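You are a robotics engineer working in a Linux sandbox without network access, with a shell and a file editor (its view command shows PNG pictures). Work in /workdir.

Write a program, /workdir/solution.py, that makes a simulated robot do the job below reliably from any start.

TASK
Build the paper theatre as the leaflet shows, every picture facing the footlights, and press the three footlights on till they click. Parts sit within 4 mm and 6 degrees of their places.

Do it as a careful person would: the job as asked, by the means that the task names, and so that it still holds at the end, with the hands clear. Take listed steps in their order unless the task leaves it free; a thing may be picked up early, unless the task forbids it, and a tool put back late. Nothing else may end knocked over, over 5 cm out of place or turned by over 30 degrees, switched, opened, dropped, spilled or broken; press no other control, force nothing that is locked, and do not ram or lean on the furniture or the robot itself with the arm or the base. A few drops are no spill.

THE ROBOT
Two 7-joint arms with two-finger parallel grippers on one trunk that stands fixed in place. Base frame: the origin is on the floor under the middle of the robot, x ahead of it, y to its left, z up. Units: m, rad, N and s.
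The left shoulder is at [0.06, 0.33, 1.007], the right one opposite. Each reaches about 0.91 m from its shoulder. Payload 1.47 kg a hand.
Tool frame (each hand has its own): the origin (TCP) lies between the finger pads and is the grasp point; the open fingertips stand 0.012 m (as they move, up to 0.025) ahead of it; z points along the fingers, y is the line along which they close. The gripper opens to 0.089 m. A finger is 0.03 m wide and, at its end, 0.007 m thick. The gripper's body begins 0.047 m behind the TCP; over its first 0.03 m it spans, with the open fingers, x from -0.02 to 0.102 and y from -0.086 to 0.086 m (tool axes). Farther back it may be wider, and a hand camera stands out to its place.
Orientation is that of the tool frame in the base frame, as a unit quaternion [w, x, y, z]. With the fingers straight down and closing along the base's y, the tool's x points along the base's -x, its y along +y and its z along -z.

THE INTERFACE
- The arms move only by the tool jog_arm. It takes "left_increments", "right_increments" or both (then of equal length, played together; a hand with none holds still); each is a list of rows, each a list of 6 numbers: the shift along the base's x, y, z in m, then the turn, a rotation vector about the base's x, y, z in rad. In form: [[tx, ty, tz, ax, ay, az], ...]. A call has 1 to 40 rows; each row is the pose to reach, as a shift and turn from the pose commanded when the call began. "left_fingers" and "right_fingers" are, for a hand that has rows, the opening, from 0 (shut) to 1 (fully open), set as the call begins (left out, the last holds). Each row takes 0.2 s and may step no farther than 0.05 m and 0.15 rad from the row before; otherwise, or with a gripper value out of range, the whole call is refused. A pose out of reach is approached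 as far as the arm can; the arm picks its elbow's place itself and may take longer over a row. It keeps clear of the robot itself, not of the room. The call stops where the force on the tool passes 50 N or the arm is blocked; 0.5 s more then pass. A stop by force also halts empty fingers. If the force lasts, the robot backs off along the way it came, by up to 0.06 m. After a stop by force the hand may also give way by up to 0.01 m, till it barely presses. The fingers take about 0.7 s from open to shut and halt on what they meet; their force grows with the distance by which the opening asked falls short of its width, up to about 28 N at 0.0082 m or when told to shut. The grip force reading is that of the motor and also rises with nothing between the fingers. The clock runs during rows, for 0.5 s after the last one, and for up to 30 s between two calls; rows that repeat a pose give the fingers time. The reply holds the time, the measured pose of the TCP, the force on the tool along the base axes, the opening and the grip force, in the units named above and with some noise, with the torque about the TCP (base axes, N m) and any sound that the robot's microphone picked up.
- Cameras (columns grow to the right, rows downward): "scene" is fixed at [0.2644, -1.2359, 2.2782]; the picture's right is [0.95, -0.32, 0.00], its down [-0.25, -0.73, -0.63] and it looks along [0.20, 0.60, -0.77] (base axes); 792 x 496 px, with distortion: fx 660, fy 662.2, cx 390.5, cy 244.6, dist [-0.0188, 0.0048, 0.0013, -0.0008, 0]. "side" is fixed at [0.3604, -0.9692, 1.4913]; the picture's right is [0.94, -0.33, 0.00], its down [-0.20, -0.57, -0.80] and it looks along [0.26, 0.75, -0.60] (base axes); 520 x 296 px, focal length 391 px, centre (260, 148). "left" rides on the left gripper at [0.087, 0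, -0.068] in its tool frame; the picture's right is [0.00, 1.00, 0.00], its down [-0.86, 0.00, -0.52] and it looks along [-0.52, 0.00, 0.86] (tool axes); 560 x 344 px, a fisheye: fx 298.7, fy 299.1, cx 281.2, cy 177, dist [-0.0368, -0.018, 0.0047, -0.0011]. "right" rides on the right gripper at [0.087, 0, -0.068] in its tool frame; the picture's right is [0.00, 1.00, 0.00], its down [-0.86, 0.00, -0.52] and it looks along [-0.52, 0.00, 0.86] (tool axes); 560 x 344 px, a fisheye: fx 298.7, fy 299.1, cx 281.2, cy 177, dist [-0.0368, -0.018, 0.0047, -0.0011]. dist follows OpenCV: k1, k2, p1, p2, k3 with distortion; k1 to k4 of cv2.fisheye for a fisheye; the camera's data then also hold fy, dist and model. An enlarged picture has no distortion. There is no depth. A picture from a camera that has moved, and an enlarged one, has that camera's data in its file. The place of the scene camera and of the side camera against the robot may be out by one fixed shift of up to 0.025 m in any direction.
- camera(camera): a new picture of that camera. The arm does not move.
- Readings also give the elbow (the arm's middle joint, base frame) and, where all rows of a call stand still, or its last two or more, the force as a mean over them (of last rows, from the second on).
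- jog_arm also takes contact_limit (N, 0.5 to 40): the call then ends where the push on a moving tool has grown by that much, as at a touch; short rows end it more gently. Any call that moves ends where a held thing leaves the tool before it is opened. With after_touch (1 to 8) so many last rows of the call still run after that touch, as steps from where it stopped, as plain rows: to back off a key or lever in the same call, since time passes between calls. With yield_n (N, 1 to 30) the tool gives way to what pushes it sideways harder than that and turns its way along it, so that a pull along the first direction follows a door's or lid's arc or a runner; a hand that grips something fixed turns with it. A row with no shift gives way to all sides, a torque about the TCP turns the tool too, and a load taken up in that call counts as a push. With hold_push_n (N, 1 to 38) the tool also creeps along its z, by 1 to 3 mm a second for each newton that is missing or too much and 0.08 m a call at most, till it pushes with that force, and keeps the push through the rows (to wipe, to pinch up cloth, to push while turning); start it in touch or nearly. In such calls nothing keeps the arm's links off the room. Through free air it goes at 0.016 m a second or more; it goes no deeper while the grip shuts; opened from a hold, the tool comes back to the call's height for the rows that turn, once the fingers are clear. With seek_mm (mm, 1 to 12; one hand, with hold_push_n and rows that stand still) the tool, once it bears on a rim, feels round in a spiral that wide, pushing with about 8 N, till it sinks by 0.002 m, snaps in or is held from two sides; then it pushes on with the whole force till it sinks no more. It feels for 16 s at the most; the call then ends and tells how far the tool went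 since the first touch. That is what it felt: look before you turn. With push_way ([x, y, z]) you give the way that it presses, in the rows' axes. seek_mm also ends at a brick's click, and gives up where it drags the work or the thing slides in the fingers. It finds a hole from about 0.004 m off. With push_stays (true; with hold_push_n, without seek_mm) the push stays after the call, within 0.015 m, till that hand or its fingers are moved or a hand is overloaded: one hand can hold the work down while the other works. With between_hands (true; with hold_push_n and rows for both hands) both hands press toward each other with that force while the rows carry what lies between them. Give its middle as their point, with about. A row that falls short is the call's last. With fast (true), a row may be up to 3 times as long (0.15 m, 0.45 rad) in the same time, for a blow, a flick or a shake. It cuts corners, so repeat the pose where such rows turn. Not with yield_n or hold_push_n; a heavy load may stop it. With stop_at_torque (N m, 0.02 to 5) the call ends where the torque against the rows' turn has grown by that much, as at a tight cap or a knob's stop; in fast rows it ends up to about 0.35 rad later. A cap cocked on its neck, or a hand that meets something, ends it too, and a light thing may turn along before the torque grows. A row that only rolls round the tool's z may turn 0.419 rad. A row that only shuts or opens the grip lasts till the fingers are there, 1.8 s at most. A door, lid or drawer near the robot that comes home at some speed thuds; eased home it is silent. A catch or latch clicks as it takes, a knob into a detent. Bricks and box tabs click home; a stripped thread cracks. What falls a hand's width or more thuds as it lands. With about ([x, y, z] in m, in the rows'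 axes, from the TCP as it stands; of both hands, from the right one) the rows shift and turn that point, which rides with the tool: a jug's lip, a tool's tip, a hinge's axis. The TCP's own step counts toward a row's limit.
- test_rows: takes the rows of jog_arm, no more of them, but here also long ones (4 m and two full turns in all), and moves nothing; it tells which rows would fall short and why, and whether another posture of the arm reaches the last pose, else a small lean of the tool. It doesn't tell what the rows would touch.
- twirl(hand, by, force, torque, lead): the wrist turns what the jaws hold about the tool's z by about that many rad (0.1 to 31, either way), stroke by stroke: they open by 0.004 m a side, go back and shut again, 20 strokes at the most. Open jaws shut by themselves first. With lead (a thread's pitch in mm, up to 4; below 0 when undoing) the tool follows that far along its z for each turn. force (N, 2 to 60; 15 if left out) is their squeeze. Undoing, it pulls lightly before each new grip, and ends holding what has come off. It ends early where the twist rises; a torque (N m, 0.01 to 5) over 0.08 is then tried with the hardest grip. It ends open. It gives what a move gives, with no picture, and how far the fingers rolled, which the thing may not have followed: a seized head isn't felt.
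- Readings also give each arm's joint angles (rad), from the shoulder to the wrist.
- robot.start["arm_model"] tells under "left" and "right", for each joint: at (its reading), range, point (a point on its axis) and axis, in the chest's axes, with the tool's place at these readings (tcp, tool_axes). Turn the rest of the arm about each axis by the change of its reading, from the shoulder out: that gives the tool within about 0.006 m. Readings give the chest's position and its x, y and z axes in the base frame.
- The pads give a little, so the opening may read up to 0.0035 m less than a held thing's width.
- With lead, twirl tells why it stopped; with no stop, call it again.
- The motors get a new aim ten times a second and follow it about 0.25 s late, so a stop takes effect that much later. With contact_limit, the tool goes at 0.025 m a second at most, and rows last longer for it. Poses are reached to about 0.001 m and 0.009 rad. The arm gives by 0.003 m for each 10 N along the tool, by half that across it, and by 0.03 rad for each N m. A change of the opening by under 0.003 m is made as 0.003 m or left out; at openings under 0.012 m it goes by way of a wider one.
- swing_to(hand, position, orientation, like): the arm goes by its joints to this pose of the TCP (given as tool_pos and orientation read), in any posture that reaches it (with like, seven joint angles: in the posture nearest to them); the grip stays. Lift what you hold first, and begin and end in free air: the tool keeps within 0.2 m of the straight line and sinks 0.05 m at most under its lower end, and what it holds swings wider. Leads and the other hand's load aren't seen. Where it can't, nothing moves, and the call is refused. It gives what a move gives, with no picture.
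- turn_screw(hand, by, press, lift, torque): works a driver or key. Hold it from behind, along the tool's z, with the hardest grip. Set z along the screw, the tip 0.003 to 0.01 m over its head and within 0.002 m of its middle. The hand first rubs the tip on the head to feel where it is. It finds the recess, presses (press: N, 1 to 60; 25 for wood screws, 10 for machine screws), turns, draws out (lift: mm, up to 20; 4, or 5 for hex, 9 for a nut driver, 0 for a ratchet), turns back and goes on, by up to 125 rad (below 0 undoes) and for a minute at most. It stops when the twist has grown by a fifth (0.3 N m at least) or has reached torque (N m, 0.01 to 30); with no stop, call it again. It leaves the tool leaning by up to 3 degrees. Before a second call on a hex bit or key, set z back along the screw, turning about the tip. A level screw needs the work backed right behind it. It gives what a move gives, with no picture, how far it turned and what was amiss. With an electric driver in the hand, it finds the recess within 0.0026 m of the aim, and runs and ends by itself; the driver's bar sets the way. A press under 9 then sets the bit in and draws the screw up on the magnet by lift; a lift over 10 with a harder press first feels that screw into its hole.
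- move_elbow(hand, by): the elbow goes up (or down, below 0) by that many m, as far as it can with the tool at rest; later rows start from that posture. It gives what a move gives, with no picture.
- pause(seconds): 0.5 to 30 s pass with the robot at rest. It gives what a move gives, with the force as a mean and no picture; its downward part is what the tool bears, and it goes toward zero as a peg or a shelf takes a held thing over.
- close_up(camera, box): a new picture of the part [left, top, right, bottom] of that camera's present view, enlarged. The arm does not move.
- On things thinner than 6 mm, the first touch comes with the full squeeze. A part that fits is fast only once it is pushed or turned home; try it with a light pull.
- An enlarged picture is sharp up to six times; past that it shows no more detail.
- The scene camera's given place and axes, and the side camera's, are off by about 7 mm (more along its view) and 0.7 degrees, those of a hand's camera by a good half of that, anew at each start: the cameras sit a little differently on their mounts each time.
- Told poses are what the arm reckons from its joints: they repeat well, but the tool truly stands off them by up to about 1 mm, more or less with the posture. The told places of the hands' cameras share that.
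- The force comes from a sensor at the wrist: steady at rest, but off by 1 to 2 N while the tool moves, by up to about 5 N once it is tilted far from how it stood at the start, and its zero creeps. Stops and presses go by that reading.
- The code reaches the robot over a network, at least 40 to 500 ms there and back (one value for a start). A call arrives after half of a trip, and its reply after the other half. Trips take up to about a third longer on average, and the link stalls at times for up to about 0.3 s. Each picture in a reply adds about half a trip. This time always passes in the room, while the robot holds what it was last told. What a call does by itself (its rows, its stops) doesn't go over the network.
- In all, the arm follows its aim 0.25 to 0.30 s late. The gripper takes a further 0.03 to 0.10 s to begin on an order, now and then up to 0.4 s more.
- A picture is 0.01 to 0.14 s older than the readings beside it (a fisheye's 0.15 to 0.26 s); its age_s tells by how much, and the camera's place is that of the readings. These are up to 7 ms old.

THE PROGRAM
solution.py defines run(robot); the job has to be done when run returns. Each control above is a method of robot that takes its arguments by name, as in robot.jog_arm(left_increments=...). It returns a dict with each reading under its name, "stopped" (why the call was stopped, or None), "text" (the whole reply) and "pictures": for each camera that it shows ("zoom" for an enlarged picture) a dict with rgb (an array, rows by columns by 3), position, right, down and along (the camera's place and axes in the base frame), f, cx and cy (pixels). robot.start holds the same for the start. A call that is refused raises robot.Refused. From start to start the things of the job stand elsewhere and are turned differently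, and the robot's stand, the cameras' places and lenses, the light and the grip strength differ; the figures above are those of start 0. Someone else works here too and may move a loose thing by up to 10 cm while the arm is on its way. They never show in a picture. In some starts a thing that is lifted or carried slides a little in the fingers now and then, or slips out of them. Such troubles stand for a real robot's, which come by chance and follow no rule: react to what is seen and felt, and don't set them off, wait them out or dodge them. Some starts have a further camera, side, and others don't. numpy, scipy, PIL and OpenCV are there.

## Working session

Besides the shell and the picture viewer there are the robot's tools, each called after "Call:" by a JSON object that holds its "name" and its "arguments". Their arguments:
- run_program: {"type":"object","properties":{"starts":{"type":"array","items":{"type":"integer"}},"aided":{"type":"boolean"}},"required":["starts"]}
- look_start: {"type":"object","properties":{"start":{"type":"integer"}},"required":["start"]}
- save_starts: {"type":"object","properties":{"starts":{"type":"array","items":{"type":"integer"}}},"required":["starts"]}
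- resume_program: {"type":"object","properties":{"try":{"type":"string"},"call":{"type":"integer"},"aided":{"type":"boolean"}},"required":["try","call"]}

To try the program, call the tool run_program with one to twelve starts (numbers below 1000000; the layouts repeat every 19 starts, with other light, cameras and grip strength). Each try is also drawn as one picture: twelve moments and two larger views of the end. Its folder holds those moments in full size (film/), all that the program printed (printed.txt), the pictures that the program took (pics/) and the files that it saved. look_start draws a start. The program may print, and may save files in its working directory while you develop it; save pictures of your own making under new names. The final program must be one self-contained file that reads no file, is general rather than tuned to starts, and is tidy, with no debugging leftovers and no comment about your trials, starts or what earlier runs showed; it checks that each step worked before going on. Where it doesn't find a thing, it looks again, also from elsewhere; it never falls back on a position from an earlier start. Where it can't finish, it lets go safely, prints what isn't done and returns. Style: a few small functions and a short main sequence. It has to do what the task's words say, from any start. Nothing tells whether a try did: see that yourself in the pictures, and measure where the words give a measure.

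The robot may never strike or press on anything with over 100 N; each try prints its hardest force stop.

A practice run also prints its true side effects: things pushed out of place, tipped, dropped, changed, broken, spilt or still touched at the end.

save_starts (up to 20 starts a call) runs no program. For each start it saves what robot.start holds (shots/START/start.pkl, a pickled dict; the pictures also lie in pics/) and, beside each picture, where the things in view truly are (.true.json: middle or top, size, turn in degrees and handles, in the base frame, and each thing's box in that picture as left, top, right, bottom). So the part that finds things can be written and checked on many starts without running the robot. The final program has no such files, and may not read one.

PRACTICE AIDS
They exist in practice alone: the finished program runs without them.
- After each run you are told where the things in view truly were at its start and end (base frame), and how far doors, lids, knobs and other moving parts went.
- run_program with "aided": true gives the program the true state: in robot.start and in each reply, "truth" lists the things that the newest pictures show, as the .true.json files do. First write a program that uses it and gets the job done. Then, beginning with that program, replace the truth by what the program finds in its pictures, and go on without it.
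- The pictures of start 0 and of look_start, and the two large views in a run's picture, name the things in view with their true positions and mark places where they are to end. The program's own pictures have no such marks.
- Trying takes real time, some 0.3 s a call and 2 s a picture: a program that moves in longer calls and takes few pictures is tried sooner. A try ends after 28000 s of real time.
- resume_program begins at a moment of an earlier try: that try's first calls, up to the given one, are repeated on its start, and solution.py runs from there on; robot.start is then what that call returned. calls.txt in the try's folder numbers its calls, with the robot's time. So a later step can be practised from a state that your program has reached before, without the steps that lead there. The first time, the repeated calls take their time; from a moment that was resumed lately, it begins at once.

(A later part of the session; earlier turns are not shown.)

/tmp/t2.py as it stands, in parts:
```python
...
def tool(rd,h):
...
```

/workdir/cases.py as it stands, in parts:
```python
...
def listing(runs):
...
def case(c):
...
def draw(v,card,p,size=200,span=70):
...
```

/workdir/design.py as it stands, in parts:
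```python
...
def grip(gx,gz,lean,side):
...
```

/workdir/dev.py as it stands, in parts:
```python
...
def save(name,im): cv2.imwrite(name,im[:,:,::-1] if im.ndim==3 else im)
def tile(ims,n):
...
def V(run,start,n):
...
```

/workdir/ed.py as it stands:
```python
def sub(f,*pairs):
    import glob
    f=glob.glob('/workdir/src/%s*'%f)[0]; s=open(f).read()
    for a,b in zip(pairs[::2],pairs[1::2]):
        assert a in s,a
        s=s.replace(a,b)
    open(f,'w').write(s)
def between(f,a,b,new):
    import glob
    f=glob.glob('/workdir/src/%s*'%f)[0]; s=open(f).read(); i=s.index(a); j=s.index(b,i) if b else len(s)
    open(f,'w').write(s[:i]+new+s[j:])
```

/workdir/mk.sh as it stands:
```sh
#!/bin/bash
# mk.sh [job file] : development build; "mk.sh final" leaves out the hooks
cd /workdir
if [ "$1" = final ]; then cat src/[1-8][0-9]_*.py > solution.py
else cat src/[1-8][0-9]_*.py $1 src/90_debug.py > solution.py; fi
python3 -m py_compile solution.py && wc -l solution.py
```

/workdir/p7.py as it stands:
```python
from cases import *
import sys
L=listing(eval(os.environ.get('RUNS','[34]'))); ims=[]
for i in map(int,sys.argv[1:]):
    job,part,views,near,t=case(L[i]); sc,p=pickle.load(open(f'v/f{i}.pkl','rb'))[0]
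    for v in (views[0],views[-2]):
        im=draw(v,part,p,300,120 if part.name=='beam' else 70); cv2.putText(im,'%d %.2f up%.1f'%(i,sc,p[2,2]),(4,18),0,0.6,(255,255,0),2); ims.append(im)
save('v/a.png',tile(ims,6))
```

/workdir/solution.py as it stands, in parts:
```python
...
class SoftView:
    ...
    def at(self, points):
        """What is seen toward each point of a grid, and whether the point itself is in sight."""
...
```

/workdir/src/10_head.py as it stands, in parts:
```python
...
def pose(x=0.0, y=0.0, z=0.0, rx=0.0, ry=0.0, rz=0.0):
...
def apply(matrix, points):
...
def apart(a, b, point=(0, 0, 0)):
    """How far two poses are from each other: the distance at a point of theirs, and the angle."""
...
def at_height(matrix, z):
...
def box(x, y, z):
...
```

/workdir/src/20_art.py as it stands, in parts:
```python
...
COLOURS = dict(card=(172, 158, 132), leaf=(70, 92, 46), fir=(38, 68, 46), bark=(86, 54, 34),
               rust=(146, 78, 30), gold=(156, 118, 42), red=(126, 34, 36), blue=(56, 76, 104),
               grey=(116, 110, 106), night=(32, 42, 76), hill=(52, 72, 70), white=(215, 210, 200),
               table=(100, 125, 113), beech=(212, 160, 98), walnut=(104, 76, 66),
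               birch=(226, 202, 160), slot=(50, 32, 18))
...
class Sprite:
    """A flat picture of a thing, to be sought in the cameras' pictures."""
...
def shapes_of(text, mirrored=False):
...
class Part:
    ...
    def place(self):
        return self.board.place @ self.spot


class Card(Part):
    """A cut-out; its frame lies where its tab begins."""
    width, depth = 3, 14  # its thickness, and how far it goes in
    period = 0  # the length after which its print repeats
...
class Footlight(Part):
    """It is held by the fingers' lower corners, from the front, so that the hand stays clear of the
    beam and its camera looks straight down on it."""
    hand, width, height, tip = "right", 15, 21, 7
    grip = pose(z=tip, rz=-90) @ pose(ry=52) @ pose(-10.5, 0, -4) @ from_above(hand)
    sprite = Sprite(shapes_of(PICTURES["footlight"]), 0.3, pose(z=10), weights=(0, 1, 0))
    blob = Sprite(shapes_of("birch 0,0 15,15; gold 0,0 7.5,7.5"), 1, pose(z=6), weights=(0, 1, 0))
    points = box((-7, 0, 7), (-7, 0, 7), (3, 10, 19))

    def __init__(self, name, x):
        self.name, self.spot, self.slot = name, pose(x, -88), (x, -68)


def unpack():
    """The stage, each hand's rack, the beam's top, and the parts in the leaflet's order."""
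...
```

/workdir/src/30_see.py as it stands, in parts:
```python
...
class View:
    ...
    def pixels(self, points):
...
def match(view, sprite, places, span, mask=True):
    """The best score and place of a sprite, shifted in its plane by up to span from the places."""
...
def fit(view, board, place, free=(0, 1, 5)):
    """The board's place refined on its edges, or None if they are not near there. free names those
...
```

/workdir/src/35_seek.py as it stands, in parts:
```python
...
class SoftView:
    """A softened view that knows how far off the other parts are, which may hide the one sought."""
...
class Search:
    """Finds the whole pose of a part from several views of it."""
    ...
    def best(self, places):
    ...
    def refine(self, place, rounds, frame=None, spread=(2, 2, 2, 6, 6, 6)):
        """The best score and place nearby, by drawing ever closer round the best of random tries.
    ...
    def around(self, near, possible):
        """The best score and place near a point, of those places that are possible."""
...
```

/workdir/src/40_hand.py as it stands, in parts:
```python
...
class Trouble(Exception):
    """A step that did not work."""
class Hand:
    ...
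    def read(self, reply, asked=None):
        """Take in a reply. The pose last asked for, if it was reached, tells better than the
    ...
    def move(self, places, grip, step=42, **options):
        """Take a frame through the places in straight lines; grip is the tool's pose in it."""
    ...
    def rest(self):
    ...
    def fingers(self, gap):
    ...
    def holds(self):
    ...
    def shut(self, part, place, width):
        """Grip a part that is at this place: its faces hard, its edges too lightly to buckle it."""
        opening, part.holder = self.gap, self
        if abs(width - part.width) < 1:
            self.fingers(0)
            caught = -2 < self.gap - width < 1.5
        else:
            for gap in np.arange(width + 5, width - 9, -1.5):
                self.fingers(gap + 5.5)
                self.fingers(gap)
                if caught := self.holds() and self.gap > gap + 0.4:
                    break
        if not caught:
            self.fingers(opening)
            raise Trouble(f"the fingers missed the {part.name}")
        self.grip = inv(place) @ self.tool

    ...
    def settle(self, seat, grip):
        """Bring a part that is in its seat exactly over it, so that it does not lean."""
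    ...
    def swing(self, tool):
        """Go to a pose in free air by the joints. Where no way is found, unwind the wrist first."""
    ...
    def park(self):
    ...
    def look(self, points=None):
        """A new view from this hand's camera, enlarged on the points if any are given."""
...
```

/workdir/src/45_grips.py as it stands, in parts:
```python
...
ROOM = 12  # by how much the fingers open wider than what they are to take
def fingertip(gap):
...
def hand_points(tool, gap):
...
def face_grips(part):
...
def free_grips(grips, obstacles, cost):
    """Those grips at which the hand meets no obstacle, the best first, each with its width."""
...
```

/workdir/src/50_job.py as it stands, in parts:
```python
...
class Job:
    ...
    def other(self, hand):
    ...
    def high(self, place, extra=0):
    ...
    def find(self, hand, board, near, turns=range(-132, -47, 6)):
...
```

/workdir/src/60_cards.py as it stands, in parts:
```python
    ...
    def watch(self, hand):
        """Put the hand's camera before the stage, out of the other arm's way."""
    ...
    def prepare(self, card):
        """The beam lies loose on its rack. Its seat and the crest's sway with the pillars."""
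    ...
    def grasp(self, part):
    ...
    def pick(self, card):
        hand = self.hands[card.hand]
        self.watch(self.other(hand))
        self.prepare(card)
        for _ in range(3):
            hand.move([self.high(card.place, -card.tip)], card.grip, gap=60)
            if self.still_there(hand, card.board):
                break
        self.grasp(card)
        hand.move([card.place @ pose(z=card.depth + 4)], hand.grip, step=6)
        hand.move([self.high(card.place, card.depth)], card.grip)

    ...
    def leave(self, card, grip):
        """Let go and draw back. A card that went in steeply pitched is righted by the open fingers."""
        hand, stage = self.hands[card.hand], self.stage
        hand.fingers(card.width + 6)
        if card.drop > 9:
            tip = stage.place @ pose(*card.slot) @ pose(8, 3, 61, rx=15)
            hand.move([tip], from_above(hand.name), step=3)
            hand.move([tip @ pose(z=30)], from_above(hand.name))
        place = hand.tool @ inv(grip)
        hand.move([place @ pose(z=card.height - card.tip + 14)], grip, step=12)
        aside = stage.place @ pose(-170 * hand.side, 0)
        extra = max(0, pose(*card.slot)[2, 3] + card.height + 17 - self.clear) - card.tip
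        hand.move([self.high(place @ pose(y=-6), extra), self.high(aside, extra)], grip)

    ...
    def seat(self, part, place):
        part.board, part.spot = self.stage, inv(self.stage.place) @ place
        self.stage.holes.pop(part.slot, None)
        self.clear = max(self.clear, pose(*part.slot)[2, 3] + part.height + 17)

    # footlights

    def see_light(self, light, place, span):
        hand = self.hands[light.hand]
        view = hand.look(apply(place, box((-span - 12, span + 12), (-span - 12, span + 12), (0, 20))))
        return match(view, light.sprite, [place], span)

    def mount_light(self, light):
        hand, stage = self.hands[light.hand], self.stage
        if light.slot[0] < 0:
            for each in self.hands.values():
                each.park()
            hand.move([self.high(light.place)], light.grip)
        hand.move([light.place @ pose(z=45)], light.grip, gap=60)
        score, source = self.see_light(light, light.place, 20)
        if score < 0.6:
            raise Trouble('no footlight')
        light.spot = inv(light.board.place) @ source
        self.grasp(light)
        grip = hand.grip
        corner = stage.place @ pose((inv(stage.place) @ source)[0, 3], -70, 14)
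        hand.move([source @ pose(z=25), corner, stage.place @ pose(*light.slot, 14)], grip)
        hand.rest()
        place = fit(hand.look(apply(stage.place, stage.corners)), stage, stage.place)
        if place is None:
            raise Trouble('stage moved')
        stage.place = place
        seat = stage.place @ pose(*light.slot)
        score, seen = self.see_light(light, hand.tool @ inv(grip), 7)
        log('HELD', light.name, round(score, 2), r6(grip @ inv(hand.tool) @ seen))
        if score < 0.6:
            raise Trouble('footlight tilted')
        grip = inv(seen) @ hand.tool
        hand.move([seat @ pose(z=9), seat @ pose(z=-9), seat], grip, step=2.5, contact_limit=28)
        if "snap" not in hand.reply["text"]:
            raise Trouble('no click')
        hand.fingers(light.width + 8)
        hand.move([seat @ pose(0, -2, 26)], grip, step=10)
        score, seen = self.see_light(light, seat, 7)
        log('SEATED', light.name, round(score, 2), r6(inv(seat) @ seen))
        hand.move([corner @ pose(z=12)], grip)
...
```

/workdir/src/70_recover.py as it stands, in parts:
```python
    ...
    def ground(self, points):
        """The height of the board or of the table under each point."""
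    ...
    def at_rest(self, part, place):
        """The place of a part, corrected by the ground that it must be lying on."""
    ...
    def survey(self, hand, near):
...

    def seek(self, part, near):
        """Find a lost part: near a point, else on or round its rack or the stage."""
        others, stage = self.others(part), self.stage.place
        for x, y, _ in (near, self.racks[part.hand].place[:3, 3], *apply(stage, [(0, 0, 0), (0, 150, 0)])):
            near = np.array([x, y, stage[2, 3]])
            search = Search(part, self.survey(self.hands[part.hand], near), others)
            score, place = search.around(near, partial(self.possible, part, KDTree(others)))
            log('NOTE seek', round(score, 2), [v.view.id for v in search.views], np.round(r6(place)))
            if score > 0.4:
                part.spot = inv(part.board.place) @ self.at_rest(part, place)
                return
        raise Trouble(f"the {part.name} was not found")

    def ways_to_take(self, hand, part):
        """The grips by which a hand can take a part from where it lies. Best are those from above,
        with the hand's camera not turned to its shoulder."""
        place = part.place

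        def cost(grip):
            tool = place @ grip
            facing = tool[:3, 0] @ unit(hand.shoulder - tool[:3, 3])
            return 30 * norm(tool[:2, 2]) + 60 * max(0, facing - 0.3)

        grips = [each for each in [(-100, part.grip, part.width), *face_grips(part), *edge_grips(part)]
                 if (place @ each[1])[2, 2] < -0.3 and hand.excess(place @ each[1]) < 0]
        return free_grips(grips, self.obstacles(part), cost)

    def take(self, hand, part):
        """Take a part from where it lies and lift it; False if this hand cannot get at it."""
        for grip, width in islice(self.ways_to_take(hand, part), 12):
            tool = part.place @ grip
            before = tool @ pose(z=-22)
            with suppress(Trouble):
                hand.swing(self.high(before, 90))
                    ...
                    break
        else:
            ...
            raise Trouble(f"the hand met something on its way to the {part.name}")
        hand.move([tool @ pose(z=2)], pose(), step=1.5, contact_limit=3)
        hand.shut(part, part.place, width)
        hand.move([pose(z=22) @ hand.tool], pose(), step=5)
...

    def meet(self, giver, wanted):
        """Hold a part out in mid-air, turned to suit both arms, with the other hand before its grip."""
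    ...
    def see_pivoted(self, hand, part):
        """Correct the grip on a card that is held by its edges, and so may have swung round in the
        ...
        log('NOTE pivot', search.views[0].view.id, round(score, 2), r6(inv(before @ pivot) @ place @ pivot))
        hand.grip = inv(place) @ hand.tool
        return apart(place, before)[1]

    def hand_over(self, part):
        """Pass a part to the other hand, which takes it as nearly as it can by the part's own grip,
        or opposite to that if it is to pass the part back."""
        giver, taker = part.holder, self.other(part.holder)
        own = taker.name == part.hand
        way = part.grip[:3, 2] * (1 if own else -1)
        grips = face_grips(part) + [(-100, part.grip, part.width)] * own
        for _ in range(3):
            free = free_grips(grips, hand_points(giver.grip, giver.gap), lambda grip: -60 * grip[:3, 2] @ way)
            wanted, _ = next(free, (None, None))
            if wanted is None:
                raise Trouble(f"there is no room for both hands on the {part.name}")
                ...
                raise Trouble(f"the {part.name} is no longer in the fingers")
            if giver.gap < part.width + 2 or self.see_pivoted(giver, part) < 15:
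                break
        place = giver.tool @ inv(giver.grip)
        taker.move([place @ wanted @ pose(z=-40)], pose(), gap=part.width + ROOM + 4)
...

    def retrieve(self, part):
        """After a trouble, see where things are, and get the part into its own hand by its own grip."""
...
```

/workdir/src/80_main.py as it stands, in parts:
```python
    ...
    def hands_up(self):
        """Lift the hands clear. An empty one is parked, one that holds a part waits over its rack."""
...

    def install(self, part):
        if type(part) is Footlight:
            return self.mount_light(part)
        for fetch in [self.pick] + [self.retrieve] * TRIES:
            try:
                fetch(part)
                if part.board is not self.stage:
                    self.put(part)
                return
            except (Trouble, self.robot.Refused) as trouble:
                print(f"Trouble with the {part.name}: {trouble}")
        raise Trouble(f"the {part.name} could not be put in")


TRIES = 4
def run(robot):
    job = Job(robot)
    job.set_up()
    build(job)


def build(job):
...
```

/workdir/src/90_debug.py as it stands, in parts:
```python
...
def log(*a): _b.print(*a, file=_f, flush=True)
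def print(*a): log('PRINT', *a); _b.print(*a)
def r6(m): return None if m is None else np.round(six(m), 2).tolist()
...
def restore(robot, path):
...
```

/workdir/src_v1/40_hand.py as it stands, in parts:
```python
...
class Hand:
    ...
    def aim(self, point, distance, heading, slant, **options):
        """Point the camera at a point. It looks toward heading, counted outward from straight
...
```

```bash
cd /workdir && export OMP_NUM_THREADS=1 && grep -A14 "NOTE take" runs/034_start4/log.txt | sed -E 's/ e \[.*F / F /; s/ q \[.*\]//; s/ t[0-9.]+ / /' | grep -v TEXT | cut -c1-130 | head -9;  grep "NOTE" runs/034_start4/log.txt | grep -A6 "drop.*" | tail -7; python3 - <<'E'
from cases import *
stage,racks,beam,parts=unpack(); ims=[]
for s,n,name,g,w in ((14,36,'cottage',(-1,19,23,85,-35,35),64),(15,44,'left pine',(0,23,38,69,69,-69),40),(15,114,'left fern',(0,18,10,16,-119,119),52),(8,58,'deer',(4,-19,11,-70,-41,61),56)):
    part=[p for p in parts if p.name==name][0]; v=V(34,s,n); grip=pose(*g); tool=v.d['tool']
    pivot=grip@pose(z=fingertip(w)-1.5); search=Search(part,[v],hand_points(tool,w)); before=tool@inv(grip)
    place=search.best([before@pivot@pose(ry=t)@inv(pivot) for t in range(-90,91,3)])
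    sc,place=search.refine(place,12,pivot,(1.5,0.5,1,0.5,3,3)); print(name,round(sc,2),r6(inv(before@pivot)@place@pivot))
    ims.append(draw(v,part,place,330,110))
save('v/a.png',tile(ims,4))
E
```

```text
NOTE take right [  0. -27.   1. -35. -35. -85.] 36 down -0.72
  #695 r take/<genexpr>/retrieve n3 at [691.3, -372.7, 956.1] F [-0.8, 1.1, 0.1] gap 47.9 0.1 
  #696 r take/<genexpr>/retrieve n5 at [691.7, -373.1, 806.8] F [-1.0, 1.1, 0.3] gap 47.9 0.1 
  #697 r take/<genexpr>/retrieve n33 at [707.5, -370.6, 789.1] F [-1.1, 1.1, 0.2] gap 47.9 0.1 
NOTE down [-0.16, -0.05, 1.63]
  #698 r fingers/shut/take/<genexpr>/retrieve n2 at [707.5, -370.5, 789.2] F [-1.2, 0.7, 0.3] gap 47.9 0.0 
  #699 r fingers/shut/take/<genexpr>/retrieve n2 at [707.5, -370.5, 789.2] F [-1.0, 0.8, 0.2] gap 40.8 0.0 
  #700 r fingers/shut/take/<genexpr>/retrieve n2 at [707.5, -370.5, 789.2] F [-1.0, 0.8, 0.2] gap 44.9 0.1 
  #701 r fingers/shut/take/<genexpr>/retrieve n2 at [707.5, -370.5, 789.2] F [-1.4, 0.7, 0.2] gap 38.8 0.0 
NOTE drop 662 [171.  82. 175.]
NOTE seek 0.76 [121, 122, 123, 124, 125, 126] [ 705. -368.  761.  -67.   72.  -64.]
NOTE take right [  0. -27.   1. -35. -35. -85.] 36 down -0.72
NOTE down [-0.16, -0.05, 1.63]
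NOTE seek 0.77 [131, 132, 133, 134, 135, 136] [ 706. -364.  760.  -64.   74.  -65.]
NOTE take right [ -0. -27.  11. -43.  64.  87.] 44 down -0.93
NOTE down [-0.28, 0.15, 2.12]
cottage 0.37 [0.55, 1.36, -1.55, -1.19, -0.92, 0.25]
left pine 0.52 [-0.29, -0.07, -1.47, 0.07, -0.78, 0.12]
left fern 0.55 [-1.38, 0.16, 0.3, 0.53, 0.03, -0.27]
deer 0.0 [2.26, 1.0, -0.03, 0.18, -25.76, -2.6]
```

View /workdir/v/a.png

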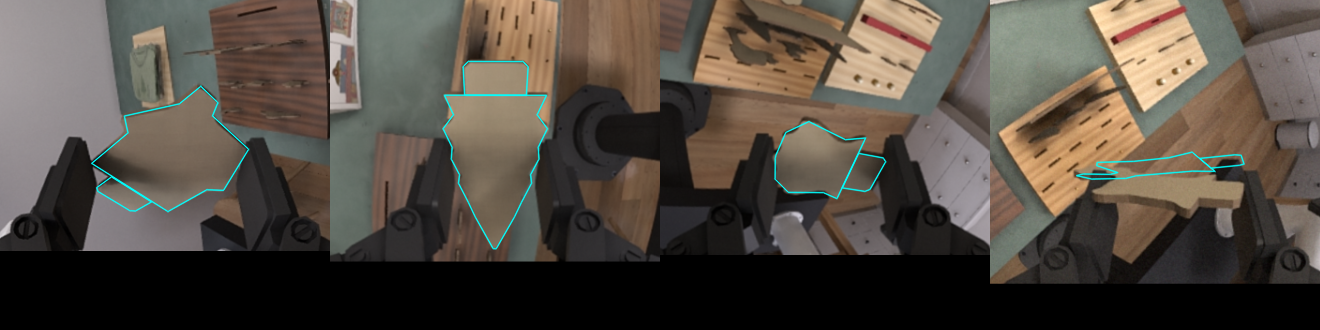

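```bash
cd /workdir && export OMP_NUM_THREADS=1 && grep "fingers/shut/take" runs/034_start4/log.txt | sed -E 's/.* gap ([0-9.]+) ([0-9.]+) .*/\1:\2/' | tr '\n' ' '; python3 p7.py 55
```

```text
47.9:0.0 40.8:0.0 44.9:0.1 38.8:0.0 42.8:0.1 38.1:0.0 42.0:0.0 36.0:0.0 39.9:0.0 34.8:0.0 38.8:0.1 32.8:0.0 36.7:0.1 32.0:0.1 36.0:0.1 29.9:0.0 34.0:0.0 28.7:0.1 32.8:0.0 26.9:0.2 47.9:0.0 55.9:0.0 49.1:0.2 53.2:0.0 48.5:0.8 51.2:0.0 46.4:0.4 50.3:0.1 44.9:0.2 48.5:0.0 42.8:0.5 46.7:0.0 42.0:0.9 45.2:0.0 40.5:0.9 44.4:0.0 39.3:1.1 43.2:0.3 37.6:0.7 41.1:0.0 35.5:1.0 55.6:0.1 
```

View /workdir/v/a.png

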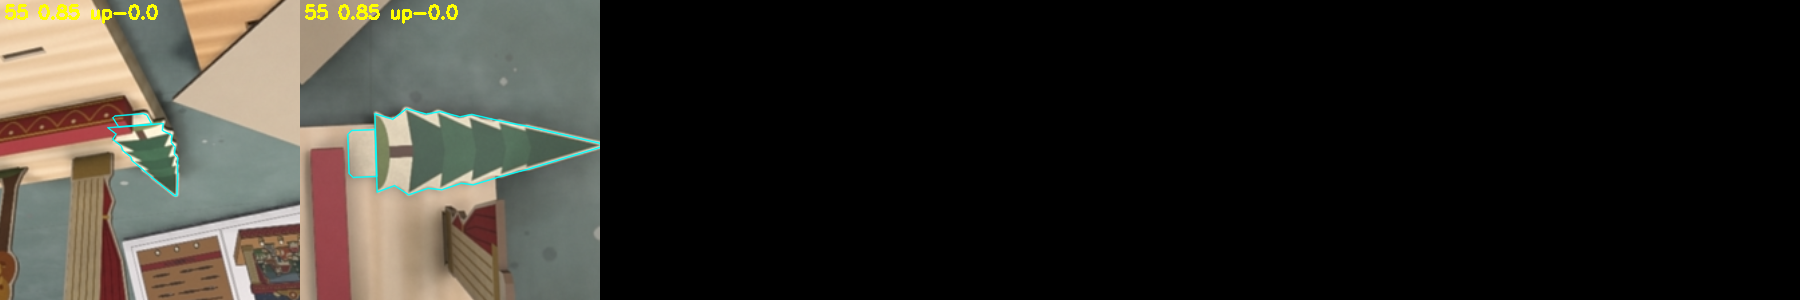

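```bash
cd /workdir && export OMP_NUM_THREADS=1 && python3 - <<'E'
from cases import *
L=listing([34]); ims=[]
sp={'blob':Footlight.blob,'ring':Sprite(shapes_of("birch 0,0 14,14; gold 0,0 8,8; white 0,0 4.5,4.5"),1,pose(z=9),weights=(0,1,0)),'ring2':Sprite(shapes_of("birch 0,0 14,14; gold 0,0 8,8; birch 0,0 4,4"),1,pose(z=8),weights=(0,1,0))}
for i in (0,5,8,9,41,48,56,60,53):
    job,part,views,near,t=case(L[i]); v=views[-2]; rack=job.racks['right'].place; out=[]
    for n,s in sp.items():
        v.rgb=cv2.GaussianBlur(v.picture['rgb'].astype(np.float32),(0,0),0.7); r=[]
        for k in range(4):
            sc,p=match(v,s,[rack@pose(0,-88)],130); x=(inv(rack)@p)[:2,3]
            r.append('%.2f%s'%(sc,'*' if min(norm(x-(a,-88)) for a in (-55,0,55))<7 else ''))
            c=v.pixels(apply(p,(0,0,9))).astype(int); cv2.circle(v.rgb,tuple(map(int,c)),18,COLOURS['birch'],-1)
        out.append(' '.join(r))
    print(i,' | '.join(out))
    if len(ims)<4: c=v.pixels(apply(rack,(-28,-88,9))).astype(int); ims.append(cv2.resize(v.picture['rgb'][max(0,c[1]-60):c[1]+60,max(0,c[0]-50):c[0]+50],None,fx=2.5,fy=2.5,interpolation=cv2.INTER_CUBIC))
save('v/a.png',tile(ims,4))
E
```

```text
0 0.67* 0.55* 0.52 0.57 | 0.49* 0.35* 0.35 0.34 | 0.55* 0.46* 0.44* 0.44
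5 0.70* 0.61* 0.58 0.56* | 0.73* 0.61* 0.47* 0.36* | 0.68* 0.61* 0.55* 0.47*
8 0.64 0.60 0.57 0.56 | 0.57* 0.37* 0.36 0.36 | 0.57* 0.49* 0.45* 0.44*
9 0.79* 0.59 0.57* 0.56 | 0.45 0.44* 0.38* 0.38* | 0.53 0.51* 0.47* 0.47
41 0.73* 0.56* 0.55* 0.53 | 0.67* 0.67* 0.38* 0.34* | 0.62* 0.61* 0.47* 0.46*
48 0.71 0.70* 0.64 0.61* | 0.80* 0.64* 0.50* 0.35 | 0.74* 0.66* 0.57* 0.50
56 0.70* 0.68 0.61* 0.58 | 0.77* 0.61* 0.50* 0.32 | 0.70* 0.61* 0.56* 0.44
60 0.73* 0.63* 0.56 0.51 | 0.56* 0.43* 0.34 0.37 | 0.58* 0.54* 0.40 0.39*
53 0.65* 0.56 0.55 0.51 | 0.47* 0.38 0.39 0.33 | 0.51* 0.43 0.43 0.46
```

View /workdir/v/a.png

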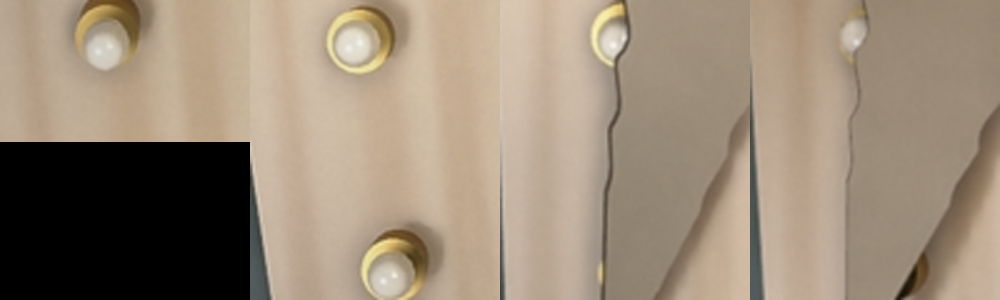

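```bash
cd /workdir && python3 - <<'E'
import glob,re
n=0;nl=0
for f in sorted(glob.glob('runs/*/log.txt')):
    part=None; L=open(f).read().split('\n')
    for i,l in enumerate(L):
        if l.startswith('====='): part=l[6:]; n+=1; nl+='footlight' in part
        if 'TEXT' in l and 'left the tool' in l: print(f[5:16],part,re.sub(r' e \[.*','',L[i-1])[2:],l[9:28])
        if l.startswith('HELD') and 'footlight' in l:
            x=eval(re.search(r'\[.*\]',l)[0])
            if max(map(abs,x[:2]))>1.5: print('     ',f[5:16],l[:60])
print(n,nl)
E
```

```text
012_start0/ None #75 t206.0 r swivel/face_stage/set_up n33 at [619.2, -225.9, 795.5]  stopped in row 23 
012_start0/ None #101 t284.1 r swivel/face_stage/set_up n33 at [532.7, -228.1, 795.3]  stopped in row 17 
012_start0/ None #114 t320.3 r swivel/face_stage/set_up n33 at [524.7, -183.0, 795.7]  stopped in row 31 
024_start19 cottage 131 #140 t405.6 r pick n5 at [600.6, -381.3, 1016.1]  heard: thud | stop
024_start23 right fern 255 #265 t489.6 r put n9 at [587.9, -338.7, 983.5]  heard: thud | stop
024_start24 cottage 95 #103 t239.5 r pick n5 at [638.7, -303.2, 850.1]  stopped in row 5 (
029_start23 right fern 266 #276 t512.8 r put n9 at [581.7, -305.5, 984.3]  heard: thud | stop
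032_start0/ left pillar 380 #389 t912.3 l pick n5 at [711.9, 144.0, 1055.7]  stopped in row 4 (
032_start11 right pine 135 #145 t293.3 r put n9 at [674.5, -290.7, 1058.4]  heard: thud | stop
032_start16 left fern 250 #251 t511.6 r aim/watch/pick n2 at [363.2, -152.8, 966.5]  stopped in row 2 (
032_start16 toadstool 278 #286 t575.0 r pick n5 at [605.3, -349.7, 822.0]  stopped in row 5 (
032_start7/ left pillar 361 #371 t720.1 l  n5 at [603.8, 166.6, 1073.8]  heard: thud | stop
539 33
```

```bash
cd /workdir && export OMP_NUM_THREADS=1 && python3 - <<'E'
from cases import *
L=listing([34])
for i in (0,5,41,48,56,60,53,22,12,47,59):
    job,part,views,near,t=case(L[i]); rack=job.racks['right'].place
    others=np.vstack([apply(p.place,p.points) for p in job.parts[:16] if p is not part]); v=SoftView(views[-2],others)
    near=apply(rack,(0,-88,0)); spots=near+np.mgrid[-130:130:2,-130:130:2,:1].reshape(3,-1).T; spots[:,2]=job.ground(spots)+8
    seen,shown=v.at(spots.reshape(130,130,3)); y=seen[...,1]*shown
    a=cv2.GaussianBlur(np.maximum(0,y-np.maximum(cv2.morphologyEx(seen[...,1],cv2.MORPH_OPEN,np.ones((11,11))),0.25))**2,(0,0),3)**0.5; r=[]
    for k in range(5):
        j=a.argmax(); x=apply(inv(rack),spots[j])[:2]; e=min(norm(x-(b,-88)) for b in (-55,0,55))
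        r.append('%.2f%s'%(a.max(),'*%d'%e if e<9 else str(np.round(apply(inv(job.stage.place),spots[j])[:2])))); a.ravel()[norm(spots-spots[j],axis=1)<25]=0
    print(i,*r)
E
```

```text
0 0.11*7 0.01[219.  22.] 0.00[253. -20.] 0.00[244. -54.] 0.00[223.  -8.]
5 0.12*6 0.08*4 0.06*6 0.03[287.  71.] 0.02[263.  61.]
41 0.11*6 0.10*6 0.09*6 0.01[208. -96.] 0.01[340.  44.]
48 0.09*5 0.06*5 0.05*4 0.00[317. -17.] 0.00[351.  18.]
56 0.12*5 0.09*5 0.06*5 0.00[338.  22.] 0.00[261. -22.]
60 0.15*7 0.10*7 0.01[148.  23.] 0.01[198.  52.] 0.01[280.  53.]
53 0.16*7 0.13*7 0.01[205.  37.] 0.01[257.  38.] 0.01[230.  -6.]
22 0.11[210.   1.] 0.02[171. -83.] 0.01[147. -75.] 0.01[165. -57.] 0.01[196.  55.]
12 0.12*6 0.06*6 0.03[288.  28.] 0.03[262.  24.] 0.03[235.  19.]
47 0.09*5 0.07*4 0.07*5 0.05[329.  97.] 0.04[291.  96.]
59 0.00[148. 113.] 0.00[160. 121.] 0.00[153.  97.] 0.00[ 410. -133.] 0.00[ 410. -133.]
```

```bash
cd /workdir && python3 - <<'E'
from ed import *
sub('20','''    blob = Sprite(shapes_of("birch 0,0 15,15; gold 0,0 7.5,7.5"), 1, pose(z=6), weights=(0, 1, 0))
''','')
between('60','    # footlights',None,'''    # footlights

    def see_light(self, light, place, span):
        """The place of a footlight that stands within span of this one, or None."""
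        hand = self.hands[light.hand]
        view = hand.look(apply(place, box((-span - 12, span + 12), (-span - 12, span + 12), (0, 20))))
        score, seen = match(view, light.sprite, [place], span)
        log('LIGHT', round(score, 2), r6(inv(place) @ seen))
        return seen if score > 0.6 else None

    def light_places(self, light):
        """Where a footlight may be: where it was, or at the yellowest spots in a view from above."""
        yield light.place
        hand, others = self.hands[light.hand], self.others(light)
        for near in (light.place[:3, 3], apply(self.stage.place, (60, -68, 0))):
            hand.move([self.high(hand.tool, 40)], pose())
            hand.aim(near, 350, 20, 10, gap=89)
            spots = near + np.mgrid[-130:130:2, -130:130:2, :1].reshape(3, -1).T
            spots[:, 2] = self.ground(spots)
            seen, shown = SoftView(hand.look(spots), others).at(spots.reshape(130, 130, 3) + (0, 0, 5))
            yellow = cv2.morphologyEx(np.maximum(seen[..., 1], 0.25), cv2.MORPH_TOPHAT, np.ones((11, 11)))
            yellow = cv2.GaussianBlur(shown * yellow ** 2, (0, 0), 3).ravel()
            yellow[KDTree(others).query(spots)[0] < 10] = 0
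            while yellow.max() > 0.001:
                spot = spots[yellow.argmax()]
                yellow[norm(spots - spot, axis=1) < 25] = 0
                u, v, _ = apply(inv(self.stage.place), spot)
                if abs(u) > 150 or v < -55:  # elsewhere the hand would meet the theatre
                    place = pose(*spot, rz=-90)
                    hand.move([self.high(hand.tool, 40) @ inv(light.grip), self.high(place)], light.grip)
                    yield place

    def pick_light(self, light):
        hand = self.hands[light.hand]
        if apart(hand.tool, light.place @ light.grip)[1] > 15:
            self.hands_up()
            hand.move([self.high(light.place)], light.grip)
        for place in self.light_places(light):
            hand.move([place @ pose(z=45)], light.grip, gap=60)
            if (place := self.see_light(light, place, 20)) is not None:
                light.spot = inv(light.board.place) @ place
                return self.grasp(light)
        raise Trouble(f"the {light.name} was not found")

    def press(self, light, seat):
        """Push a footlight onto its pin till it clicks. One that tips is aimed anew, which rights it."""
        hand = self.hands[light.hand]
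        for _ in range(4):
            seen = self.see_light(light, hand.tool @ inv(hand.grip), 7)
            if seen is None or not hand.holds():
                raise Trouble(f"the {light.name} is not upright in the fingers")
            grip = inv(seen) @ hand.tool
            over = seat @ pose(z=min(8, (inv(seat) @ seen)[2, 3]))
            hand.move([over], grip, step=3)
            hand.settle(seat, grip)
            log('NOTE over pin', r6(inv(seat) @ hand.tool @ inv(grip))[:3])
            hand.move([seat @ pose(0, -0.4, -9), seat @ pose(z=1)], grip, step=2, contact_limit=28)
            if "snap" in hand.reply["text"]:
                return
            log('NOTE no snap', r6(inv(seat) @ hand.tool @ inv(grip))[:3])
        raise Trouble(f"the {light.name} did not click")

    def put_light(self, light):
        hand, stage = self.hands[light.hand], self.stage
        u, v, _ = (inv(stage.place) @ hand.tool @ inv(hand.grip))[:3, 3]
        way = [pose(u, v, 14), pose(u, -70, 14), pose(*light.slot, 14)]
        hand.move([stage.place @ place for place in way], hand.grip, step=20)
        hand.rest()
        place = fit(hand.look(apply(stage.place, stage.corners)), stage, stage.place)
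        if place is None:
            raise Trouble("the stage is not where it was")
        stage.place, seat = place, place @ pose(*light.slot)
        self.press(light, seat)
        hand.fingers(light.width + 8)
        hand.move([seat @ pose(0, -2, 26)], hand.grip, step=10)
        seen = self.see_light(light, seat, 7)
        if seen is None or apart(seen, seat)[0] > 3:
            raise Trouble(f"the {light.name} is not seen on its pin")
        self.seat(light, seat)
        hand.move([stage.place @ pose(180, -70, 30)], hand.grip)

''')
sub('70','''        hand.move([tool @ pose(z=2)], pose(), step=1.5, contact_limit=3)
''','''        hand.move([tool @ pose(z=1 if part.is_solid(width) else 6)], pose(), step=1.5, contact_limit=3)
''','giver.gap < part.width + 2 or','part.is_solid(giver.gap) or','''        hand.grip = inv(place) @ hand.tool
        return apart(place, before)[1]
''','''        if score > 0.25:
            hand.grip = inv(place) @ hand.tool
        return apart(hand.tool @ inv(hand.grip), before)[1]
''')
sub('40','if abs(width - part.width) < 1:','if part.is_solid(width):')
sub('20','''        return self.board.place @ self.spot
''','''        return self.board.place @ self.spot

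    def is_solid(self, width):
        """Whether it bears a hard grip where it is this wide: on its faces, not from edge to edge."""
        return width < self.width + 5
''')
between('70','    def hand_over(','        place = giver.tool @ inv(giver.grip)','''    def hand_over(self, part):
        giver, taker = part.holder, self.other(part.holder)
        for _ in range(3):
            wanted = next_grip(part)
            taker.park()
            self.meet(giver, wanted)
            if not giver.holds():
                raise Trouble(f"the {part.name} is no longer in the fingers")
            if part.is_solid(giver.gap) or self.see_pivoted(giver, part) < 15:
                break
''')
open('src/45_grips.py','a').write('''def next_grip(part):
    """How the other hand is to take a held part. The part's own hand takes it as nearly as it can by
    the part's own grip; the other one takes it from opposite, and leaves that grip free if it can."""
    giver = part.holder
    taken, way = hand_points(giver.grip, giver.gap), part.grip[:3, 2]
    if giver.name == part.hand:
        grips, way = face_grips(part), -way
        choices = np.vstack([taken, hand_points(part.grip, part.width + ROOM)]), taken
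    else:
        grips, choices = [(-100, part.grip, part.width), *face_grips(part)], [taken]
    for obstacles in choices:
        for grip, _ in free_grips(grips, obstacles, lambda grip: -60 * grip[:3, 2] @ way):
            return grip
    raise Trouble(f"there is no room for both hands on the {part.name}")


''')
between('70','    def seek(','    def ways_to_take(','''    def seek(self, part):
        """Find a lost card: near where it last was, else on or round its rack or the stage."""
        others, stage, found = self.others(part), self.stage.place, []
        for place in (part.place, self.racks[part.hand].place, stage, stage @ pose(y=150)):
            near = at_height(place, stage[2, 3])[:3, 3]
            search = Search(part, self.survey(self.hands[part.hand], near), others)
            found.append(search.around(near, partial(self.possible, part, KDTree(others))))
            log('NOTE seek', round(found[-1][0], 2), [v.view.id for v in search.views], np.round(r6(found[-1][1])))
            if found[-1][0] > 0.56:
                break
        score, place = max(found, key=lambda each: each[0])
        if score < 0.4:
            raise Trouble(f"the {part.name} was not found")
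        part.spot = inv(part.board.place) @ self.at_rest(part, place)

''')
between('70','    def retrieve(',None,'''    def take_stock(self, part):
        """After a trouble, note where the part last was, and see where the boards are."""
        own, rack, holder = self.hands[part.hand], self.racks[part.hand], part.holder
        place = part.place if holder is None else holder.tool @ inv(holder.grip)
        if holder is not None and not holder.holds():
            part.holder = None
        part.board, part.spot = rack, inv(rack.place) @ place
        self.hands_up()
        if part.holder is None:
            self.find(own, rack, rack.place[:3, 3])
        free = self.other(own) if part.holder is own else own
        self.find(free, self.stage, self.stage.place[:3, 3])
        free.park()

    def retrieve(self, card):
        """Get a card, from wherever it is, into its own hand by its own grip."""
        own = self.hands[card.hand]
        if card.holder is None:
            self.seek(card)
            if max(apart(card.place, self.stage.place @ pose(*card.slot), card.middle)) < 3:
                return self.seat(card, card.place)
            self.prepare(card)
            if not any(self.take(hand, card) for hand in (own, self.other(own))):
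                raise Trouble(f"no hand can get at the {card.name}")
        for _ in range(6):
            if card.holder is own and max(apart(own.grip, card.grip)) < 8:
                own.swing(self.high(self.stage.place @ pose(-140 * own.side), 70) @ card.grip)
                return self.watch(self.other(own))
            self.hand_over(card)
        raise Trouble(f"the {card.name} could not be taken by its top")

'''.replace("            self.prepare(card)\n",""))
between('80','    def install','TRIES = 4','''    def install(self, part):
        """Bring a part to its place. After a trouble, see how things stand and go on from there."""
        is_card = isinstance(part, Card)
        pick, put = (self.pick, self.put) if is_card else (self.pick_light, self.put_light)
        for attempt in range(TRIES):
            try:
                if attempt:
                    self.take_stock(part)
                if attempt and is_card:
                    self.retrieve(part)
                elif part.holder is None:
                    pick(part)
                if part.board is not self.stage:
                    put(part)
                return
            except (Trouble, self.robot.Refused) as trouble:
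                print(f"Trouble with the {part.name}: {trouble}")
        raise Trouble(f"the {part.name} could not be put in")


''')
sub('80','TRIES = 4','TRIES = 6')
E
cat > e.py <<'E'
FROM=5
def run(robot):
    job=restore(robot,'029_start24/ck405'); hand=job.hands['right']; light=[p for p in job.parts if p.board is not job.stage][0]
    hand.grip=light.grip; stage=job.stage
    stage.place=pose(*STAGE)
    seat=stage.place@pose(*light.slot)
    log('NOTE',light.name,r6(inv(seat)@hand.tool@inv(hand.grip)))
    job.press(light,seat)
    hand.fingers(light.width + 8)
    hand.move([seat @ pose(0, -2, 26)], hand.grip, step=10)
    job.see_light(light, seat, 7)
E
sed -n '/===== left footlight/,$p' runs/029_start24/log.txt | sed -E 's/ q \[.*\]//; s/ t[0-9.]+ / /' | grep -E "#41[2-9]|fit|HELD" | cut -c1-170
```

```text
  #412 r grasp/mount_light n2 at [571.1, -311.3, 817.9] e [-0.0, -0.2, 0.5, -0.2, -0.1, -0.2] F [0.0, 1.5, -0.8] gap 34.0 0.1 
  #413 r grasp/mount_light n2 at [571.1, -310.9, 787.7] e [-0.0, 0.2, 0.3, 0.1, 0.0, 0.1] F [0.3, 1.5, -0.9] gap 34.0 0.1 
  #414 r fingers/grasp/mount_light n2 at [571.0, -311.0, 787.4] e [-0.1, -0.1, -0.3, 0.0, -0.0, -0.0] F [0.1, 1.7, -1.1] gap 14.9 25.2 
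  #415 r mount_light n14 at [504.5, -40.0, 812.3] e [-0.5, 0.2, 0.3, 0.2, 0.3, 0.3] F [0.2, 1.5, -1.5] gap 14.9 24.8 
  #417 view 89 r mount_light (560, 560)
   fit v89 stage from [585.24, -91.79, 770.1, 0.0, 0.0, -87.47] moved [-0.56, -0.16, 0.0, 0.0, 0.0, -0.15]
  #418 view 90 r see_light/mount_light (560, 560)
HELD left footlight 0.89 [0.6, 0.3, -0.0, 0.0, -0.0, -0.0]
  #419 r mount_light n19 at [506.4, -39.8, 797.5] e [1.8, -1.0, -0.5, 0.1, -0.4, -0.1] F [2.0, 0.0, 0.0] gap 14.9 24.9 
```

```bash
cd /workdir && python3 - <<'E'
from ed import *
sub('20','''    def is_solid(''','''    def lay(self, place):
        """Note that it is at this place, and in no hand."""
        self.spot, self.holder = inv(self.board.place) @ place, None

    def is_solid(''')
sub('60','light.spot = inv(light.board.place) @ place','light.lay(place)','''        hand.fingers(card.width + 6)
''','''        hand.fingers(card.width + 6)
        card.lay(hand.tool @ inv(grip))
''','''        part.board, part.spot = self.stage, inv(self.stage.place) @ place
''','''        part.board = self.stage
        part.lay(place)
''','''        hand.fingers(light.width + 8)
''','''        hand.fingers(light.width + 8)
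        light.lay(seat)
''')
sub('70','part.spot = inv(part.board.place) @ self.at_rest(part, place)','part.lay(self.at_rest(part, place))')
between('70','        place = part.place if holder is None','        self.hands_up()','''        if holder is not None and not holder.holds():
            part.lay(holder.tool @ inv(holder.grip))
''')
sub('40','opening, part.holder = self.gap, self','opening = self.gap','self.grip = inv(place) @ self.tool','part.holder, self.grip = self, inv(place) @ self.tool')
E
echo 'STAGE=(585.06,-91.24,770.1,0,0,-87.62)' >> e.py; ./mk.sh e.py
```

```text
1545 solution.py
```

Call:
{"name": "resume_program", "arguments": {"try": "029_start24", "call": 419}}

```text
start 24: the program ran to its end; ended at 781 s after 17 calls; force stops 0; side effects: theatre light is still touched; picture: runs/037_start24/film.png
truly, at the start (base frame, m): theatre stage middle [0.652, -0.066, 0.758], turned -6.0 degrees; night sky backdrop middle [0.768, 0.185, 0.814], turned -90.0 degrees; pine cut-out middle [0.71, 0.26, 0.81], turned -90.0 degrees; pine cut-out middle [0.77, -0.445, 0.81], turned -90.0 degrees; cottage cut-out middle [0.645, -0.295, 0.782], turned -90.0 degrees; left oak cut-out middle [0.772, -0.377, 0.809], turned -90.0 degrees; right oak cut-out middle [0.708, 0.113, 0.809], turned -90.0 degrees; deer cut-out middle [0.645, 0.186, 0.785], turned -90.0 degrees; fern cut-out middle [0.645, 0.26, 0.77], turned -90.0 degrees; fern cut-out middle [0.645, -0.435, 0.77], turned -90.0 degrees; fox cut-out middle [0.645, 0.11, 0.774], turned -90.0 degrees; toadstool cut-out middle [0.645, -0.365, 0.769], turned -90.0 degrees; hare cut-out middle [0.59, 0.26, 0.773], turned -90.0 degrees; left curtain pillar middle [0.708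, 0.183, 0.819], turned -90.0 degrees; right curtain pillar middle [0.772, -0.292, 0.819], turned -90.0 degrees; star crest middle [0.59, 0.155, 0.768], turned -90.0 degrees
truly, at the end (base frame, m): theatre stage middle [0.582, -0.089, 0.758], turned -87.0 degrees; night sky backdrop middle [0.65, -0.085, 0.825], turned -87.0 degrees; pine cut-out middle [0.62, -0.027, 0.821], turned -87.0 degrees; pine cut-out middle [0.627, -0.147, 0.821], turned -87.0 degrees; cottage cut-out middle [0.623, -0.082, 0.793], turned -87.0 degrees; left oak cut-out middle [0.594, -0.019, 0.82], turned -87.0 degrees; right oak cut-out middle [0.602, -0.158, 0.82], turned -87.0 degrees; deer cut-out middle [0.599, -0.113, 0.796], turned -87.0 degrees; fern cut-out middle [0.569, -0.029, 0.781], turned -87.0 degrees; fern cut-out middle [0.575, -0.15, 0.781], turned -87.0 degrees; fox cut-out middle [0.571, -0.076, 0.785], turned -87.0 degrees; toadstool cut-out middle [0.544, -0.053, 0.78], turned -87.0 degrees; hare cut-out middle [0.547, -0.121, 0.784], turned -87.0 degrees; left curtain pillar middle [0.541, -0.005, 0.83], turned -87.0 degrees; right curtain pillar middle [0.551, -0.178, 0.83], turned -87.0 degrees; star crest middle [0.546, -0.091, 0.923], turned -88.0 degrees
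<run_path>.Trouble: the left footlight did not click
```

```bash
cd /workdir && sed -E 's/ q \[.*\]//; s/ t[0-9.]+ / /' runs/037_start24/log.txt | grep -v " view \|match" | cut -c1-170
```

```text
NOTE left footlight [0.39, 1.54, -0.68, 0.47, 0.12, -0.02]
LIGHT 0.69 [0.9, 1.2, 0.0, 0.0, 0.0, 0.0]
  #407 r press n2 at [504.3, -38.5, 798.7] e [0.5, 0.2, 1.3, 0.0, -0.2, -0.3] F [4.0, -0.8, 0.5] gap 14.9 24.7 
  #408 r settle/press n2 at [503.9, -38.5, 798.9] e [0.1, 0.1, 0.2, -0.1, 0.1, 0.1] F [4.2, 0.3, -0.5] gap 14.9 24.9 
NOTE over pin [-0.15, -0.0, 0.82]
  #409 r press n18 at [504.0, -38.4, 798.4] e [0.2, 0.3, -0.7, -0.1, 0.1, 0.1] F [3.3, 0.3, -1.4] gap 14.9 24.7 
NOTE no snap [-0.25, 0.1, 0.32]
LIGHT 0.68 [0.9, 1.5, 0.0, -0.0, -0.0, -0.0]
  #411 r press n2 at [503.8, -38.5, 799.5] e [0.3, 0.2, 1.1, -0.1, 0.0, 0.1] F [4.6, 0.3, 0.3] gap 14.9 24.4 
NOTE over pin [-0.16, 0.25, 1.43]
  #412 r press n18 at [502.8, -38.4, 799.4] e [-0.7, 0.3, 0.3, 0.0, 0.2, -0.1] F [2.2, -0.2, 0.5] gap 14.9 24.8 
NOTE no snap [-0.31, -0.8, 1.31]
LIGHT 0.68 [0.9, 1.5, 0.0, -0.0, 0.0, -0.0]
  #414 r press n2 at [502.7, -38.4, 799.5] e [-0.8, 0.3, 0.1, -0.1, 0.1, -0.1] F [2.6, -0.5, 0.4] gap 14.9 24.6 
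  #415 r settle/press n2 at [502.7, -38.4, 799.5] e [-0.8, 0.0, 0.0, -0.1, 0.1, -0.1] F [2.3, -0.5, 1.0] gap 14.9 24.9 
  #416 r settle/press n2 at [502.8, -38.3, 799.5] e [-0.7, 0.1, 0.0, -0.1, 0.3, -0.1] F [1.4, -1.0, 0.3] gap 14.9 24.9 
  #417 r settle/press n2 at [502.8, -38.3, 799.5] e [-0.7, 0.0, 0.1, -0.1, 0.3, -0.1] F [1.6, -1.1, 0.2] gap 14.9 24.7 
  #418 r settle/press n2 at [502.8, -38.3, 799.6] e [-0.7, 0.0, 0.2, -0.1, 0.3, -0.1] F [1.3, -0.8, 0.2] gap 14.9 24.4 
NOTE over pin [-0.35, -0.87, 1.48]
  #419 r press n18 at [503.2, -38.4, 798.8] e [-0.3, 0.3, -0.3, -0.0, -0.1, 0.3] F [1.4, 0.7, 0.0] gap 14.5 24.5 
NOTE no snap [-0.34, -0.27, 0.76]
LIGHT 0.61 [0.6, 1.8, 0.0, 0.0, -0.0, 0.0]
  #421 r press n2 at [503.2, -38.4, 799.0] e [-0.1, 0.6, 0.2, -0.0, -0.1, 0.3] F [1.0, 1.1, -0.2] gap 14.5 25.1 
NOTE over pin [-0.64, 0.03, 0.96]
  #422 r press n18 at [503.5, -38.4, 798.7] e [0.2, 0.6, -0.4, 0.2, -0.2, 0.3] F [1.1, 1.4, -0.2] gap 14.5 25.1 
NOTE no snap [-0.75, 0.38, 0.68]
Traceback (most recent call last):
  File "solution.py", line 1543, in run
    try: _run(_Spy(robot))
         ~~~~^^^^^^^^^^^^^
  File "solution.py", line 1465, in run
    job.press(light,seat)
    ~~~~~~~~~^^^^^^^^^^^^
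  File "solution.py", line 1219, in press
    raise Trouble(f"the {light.name} did not click")
<run_path>.Trouble: the left footlight did not click

PRINT <run_path>.Trouble: the left footlight did not click
real 84 cpu 1
```

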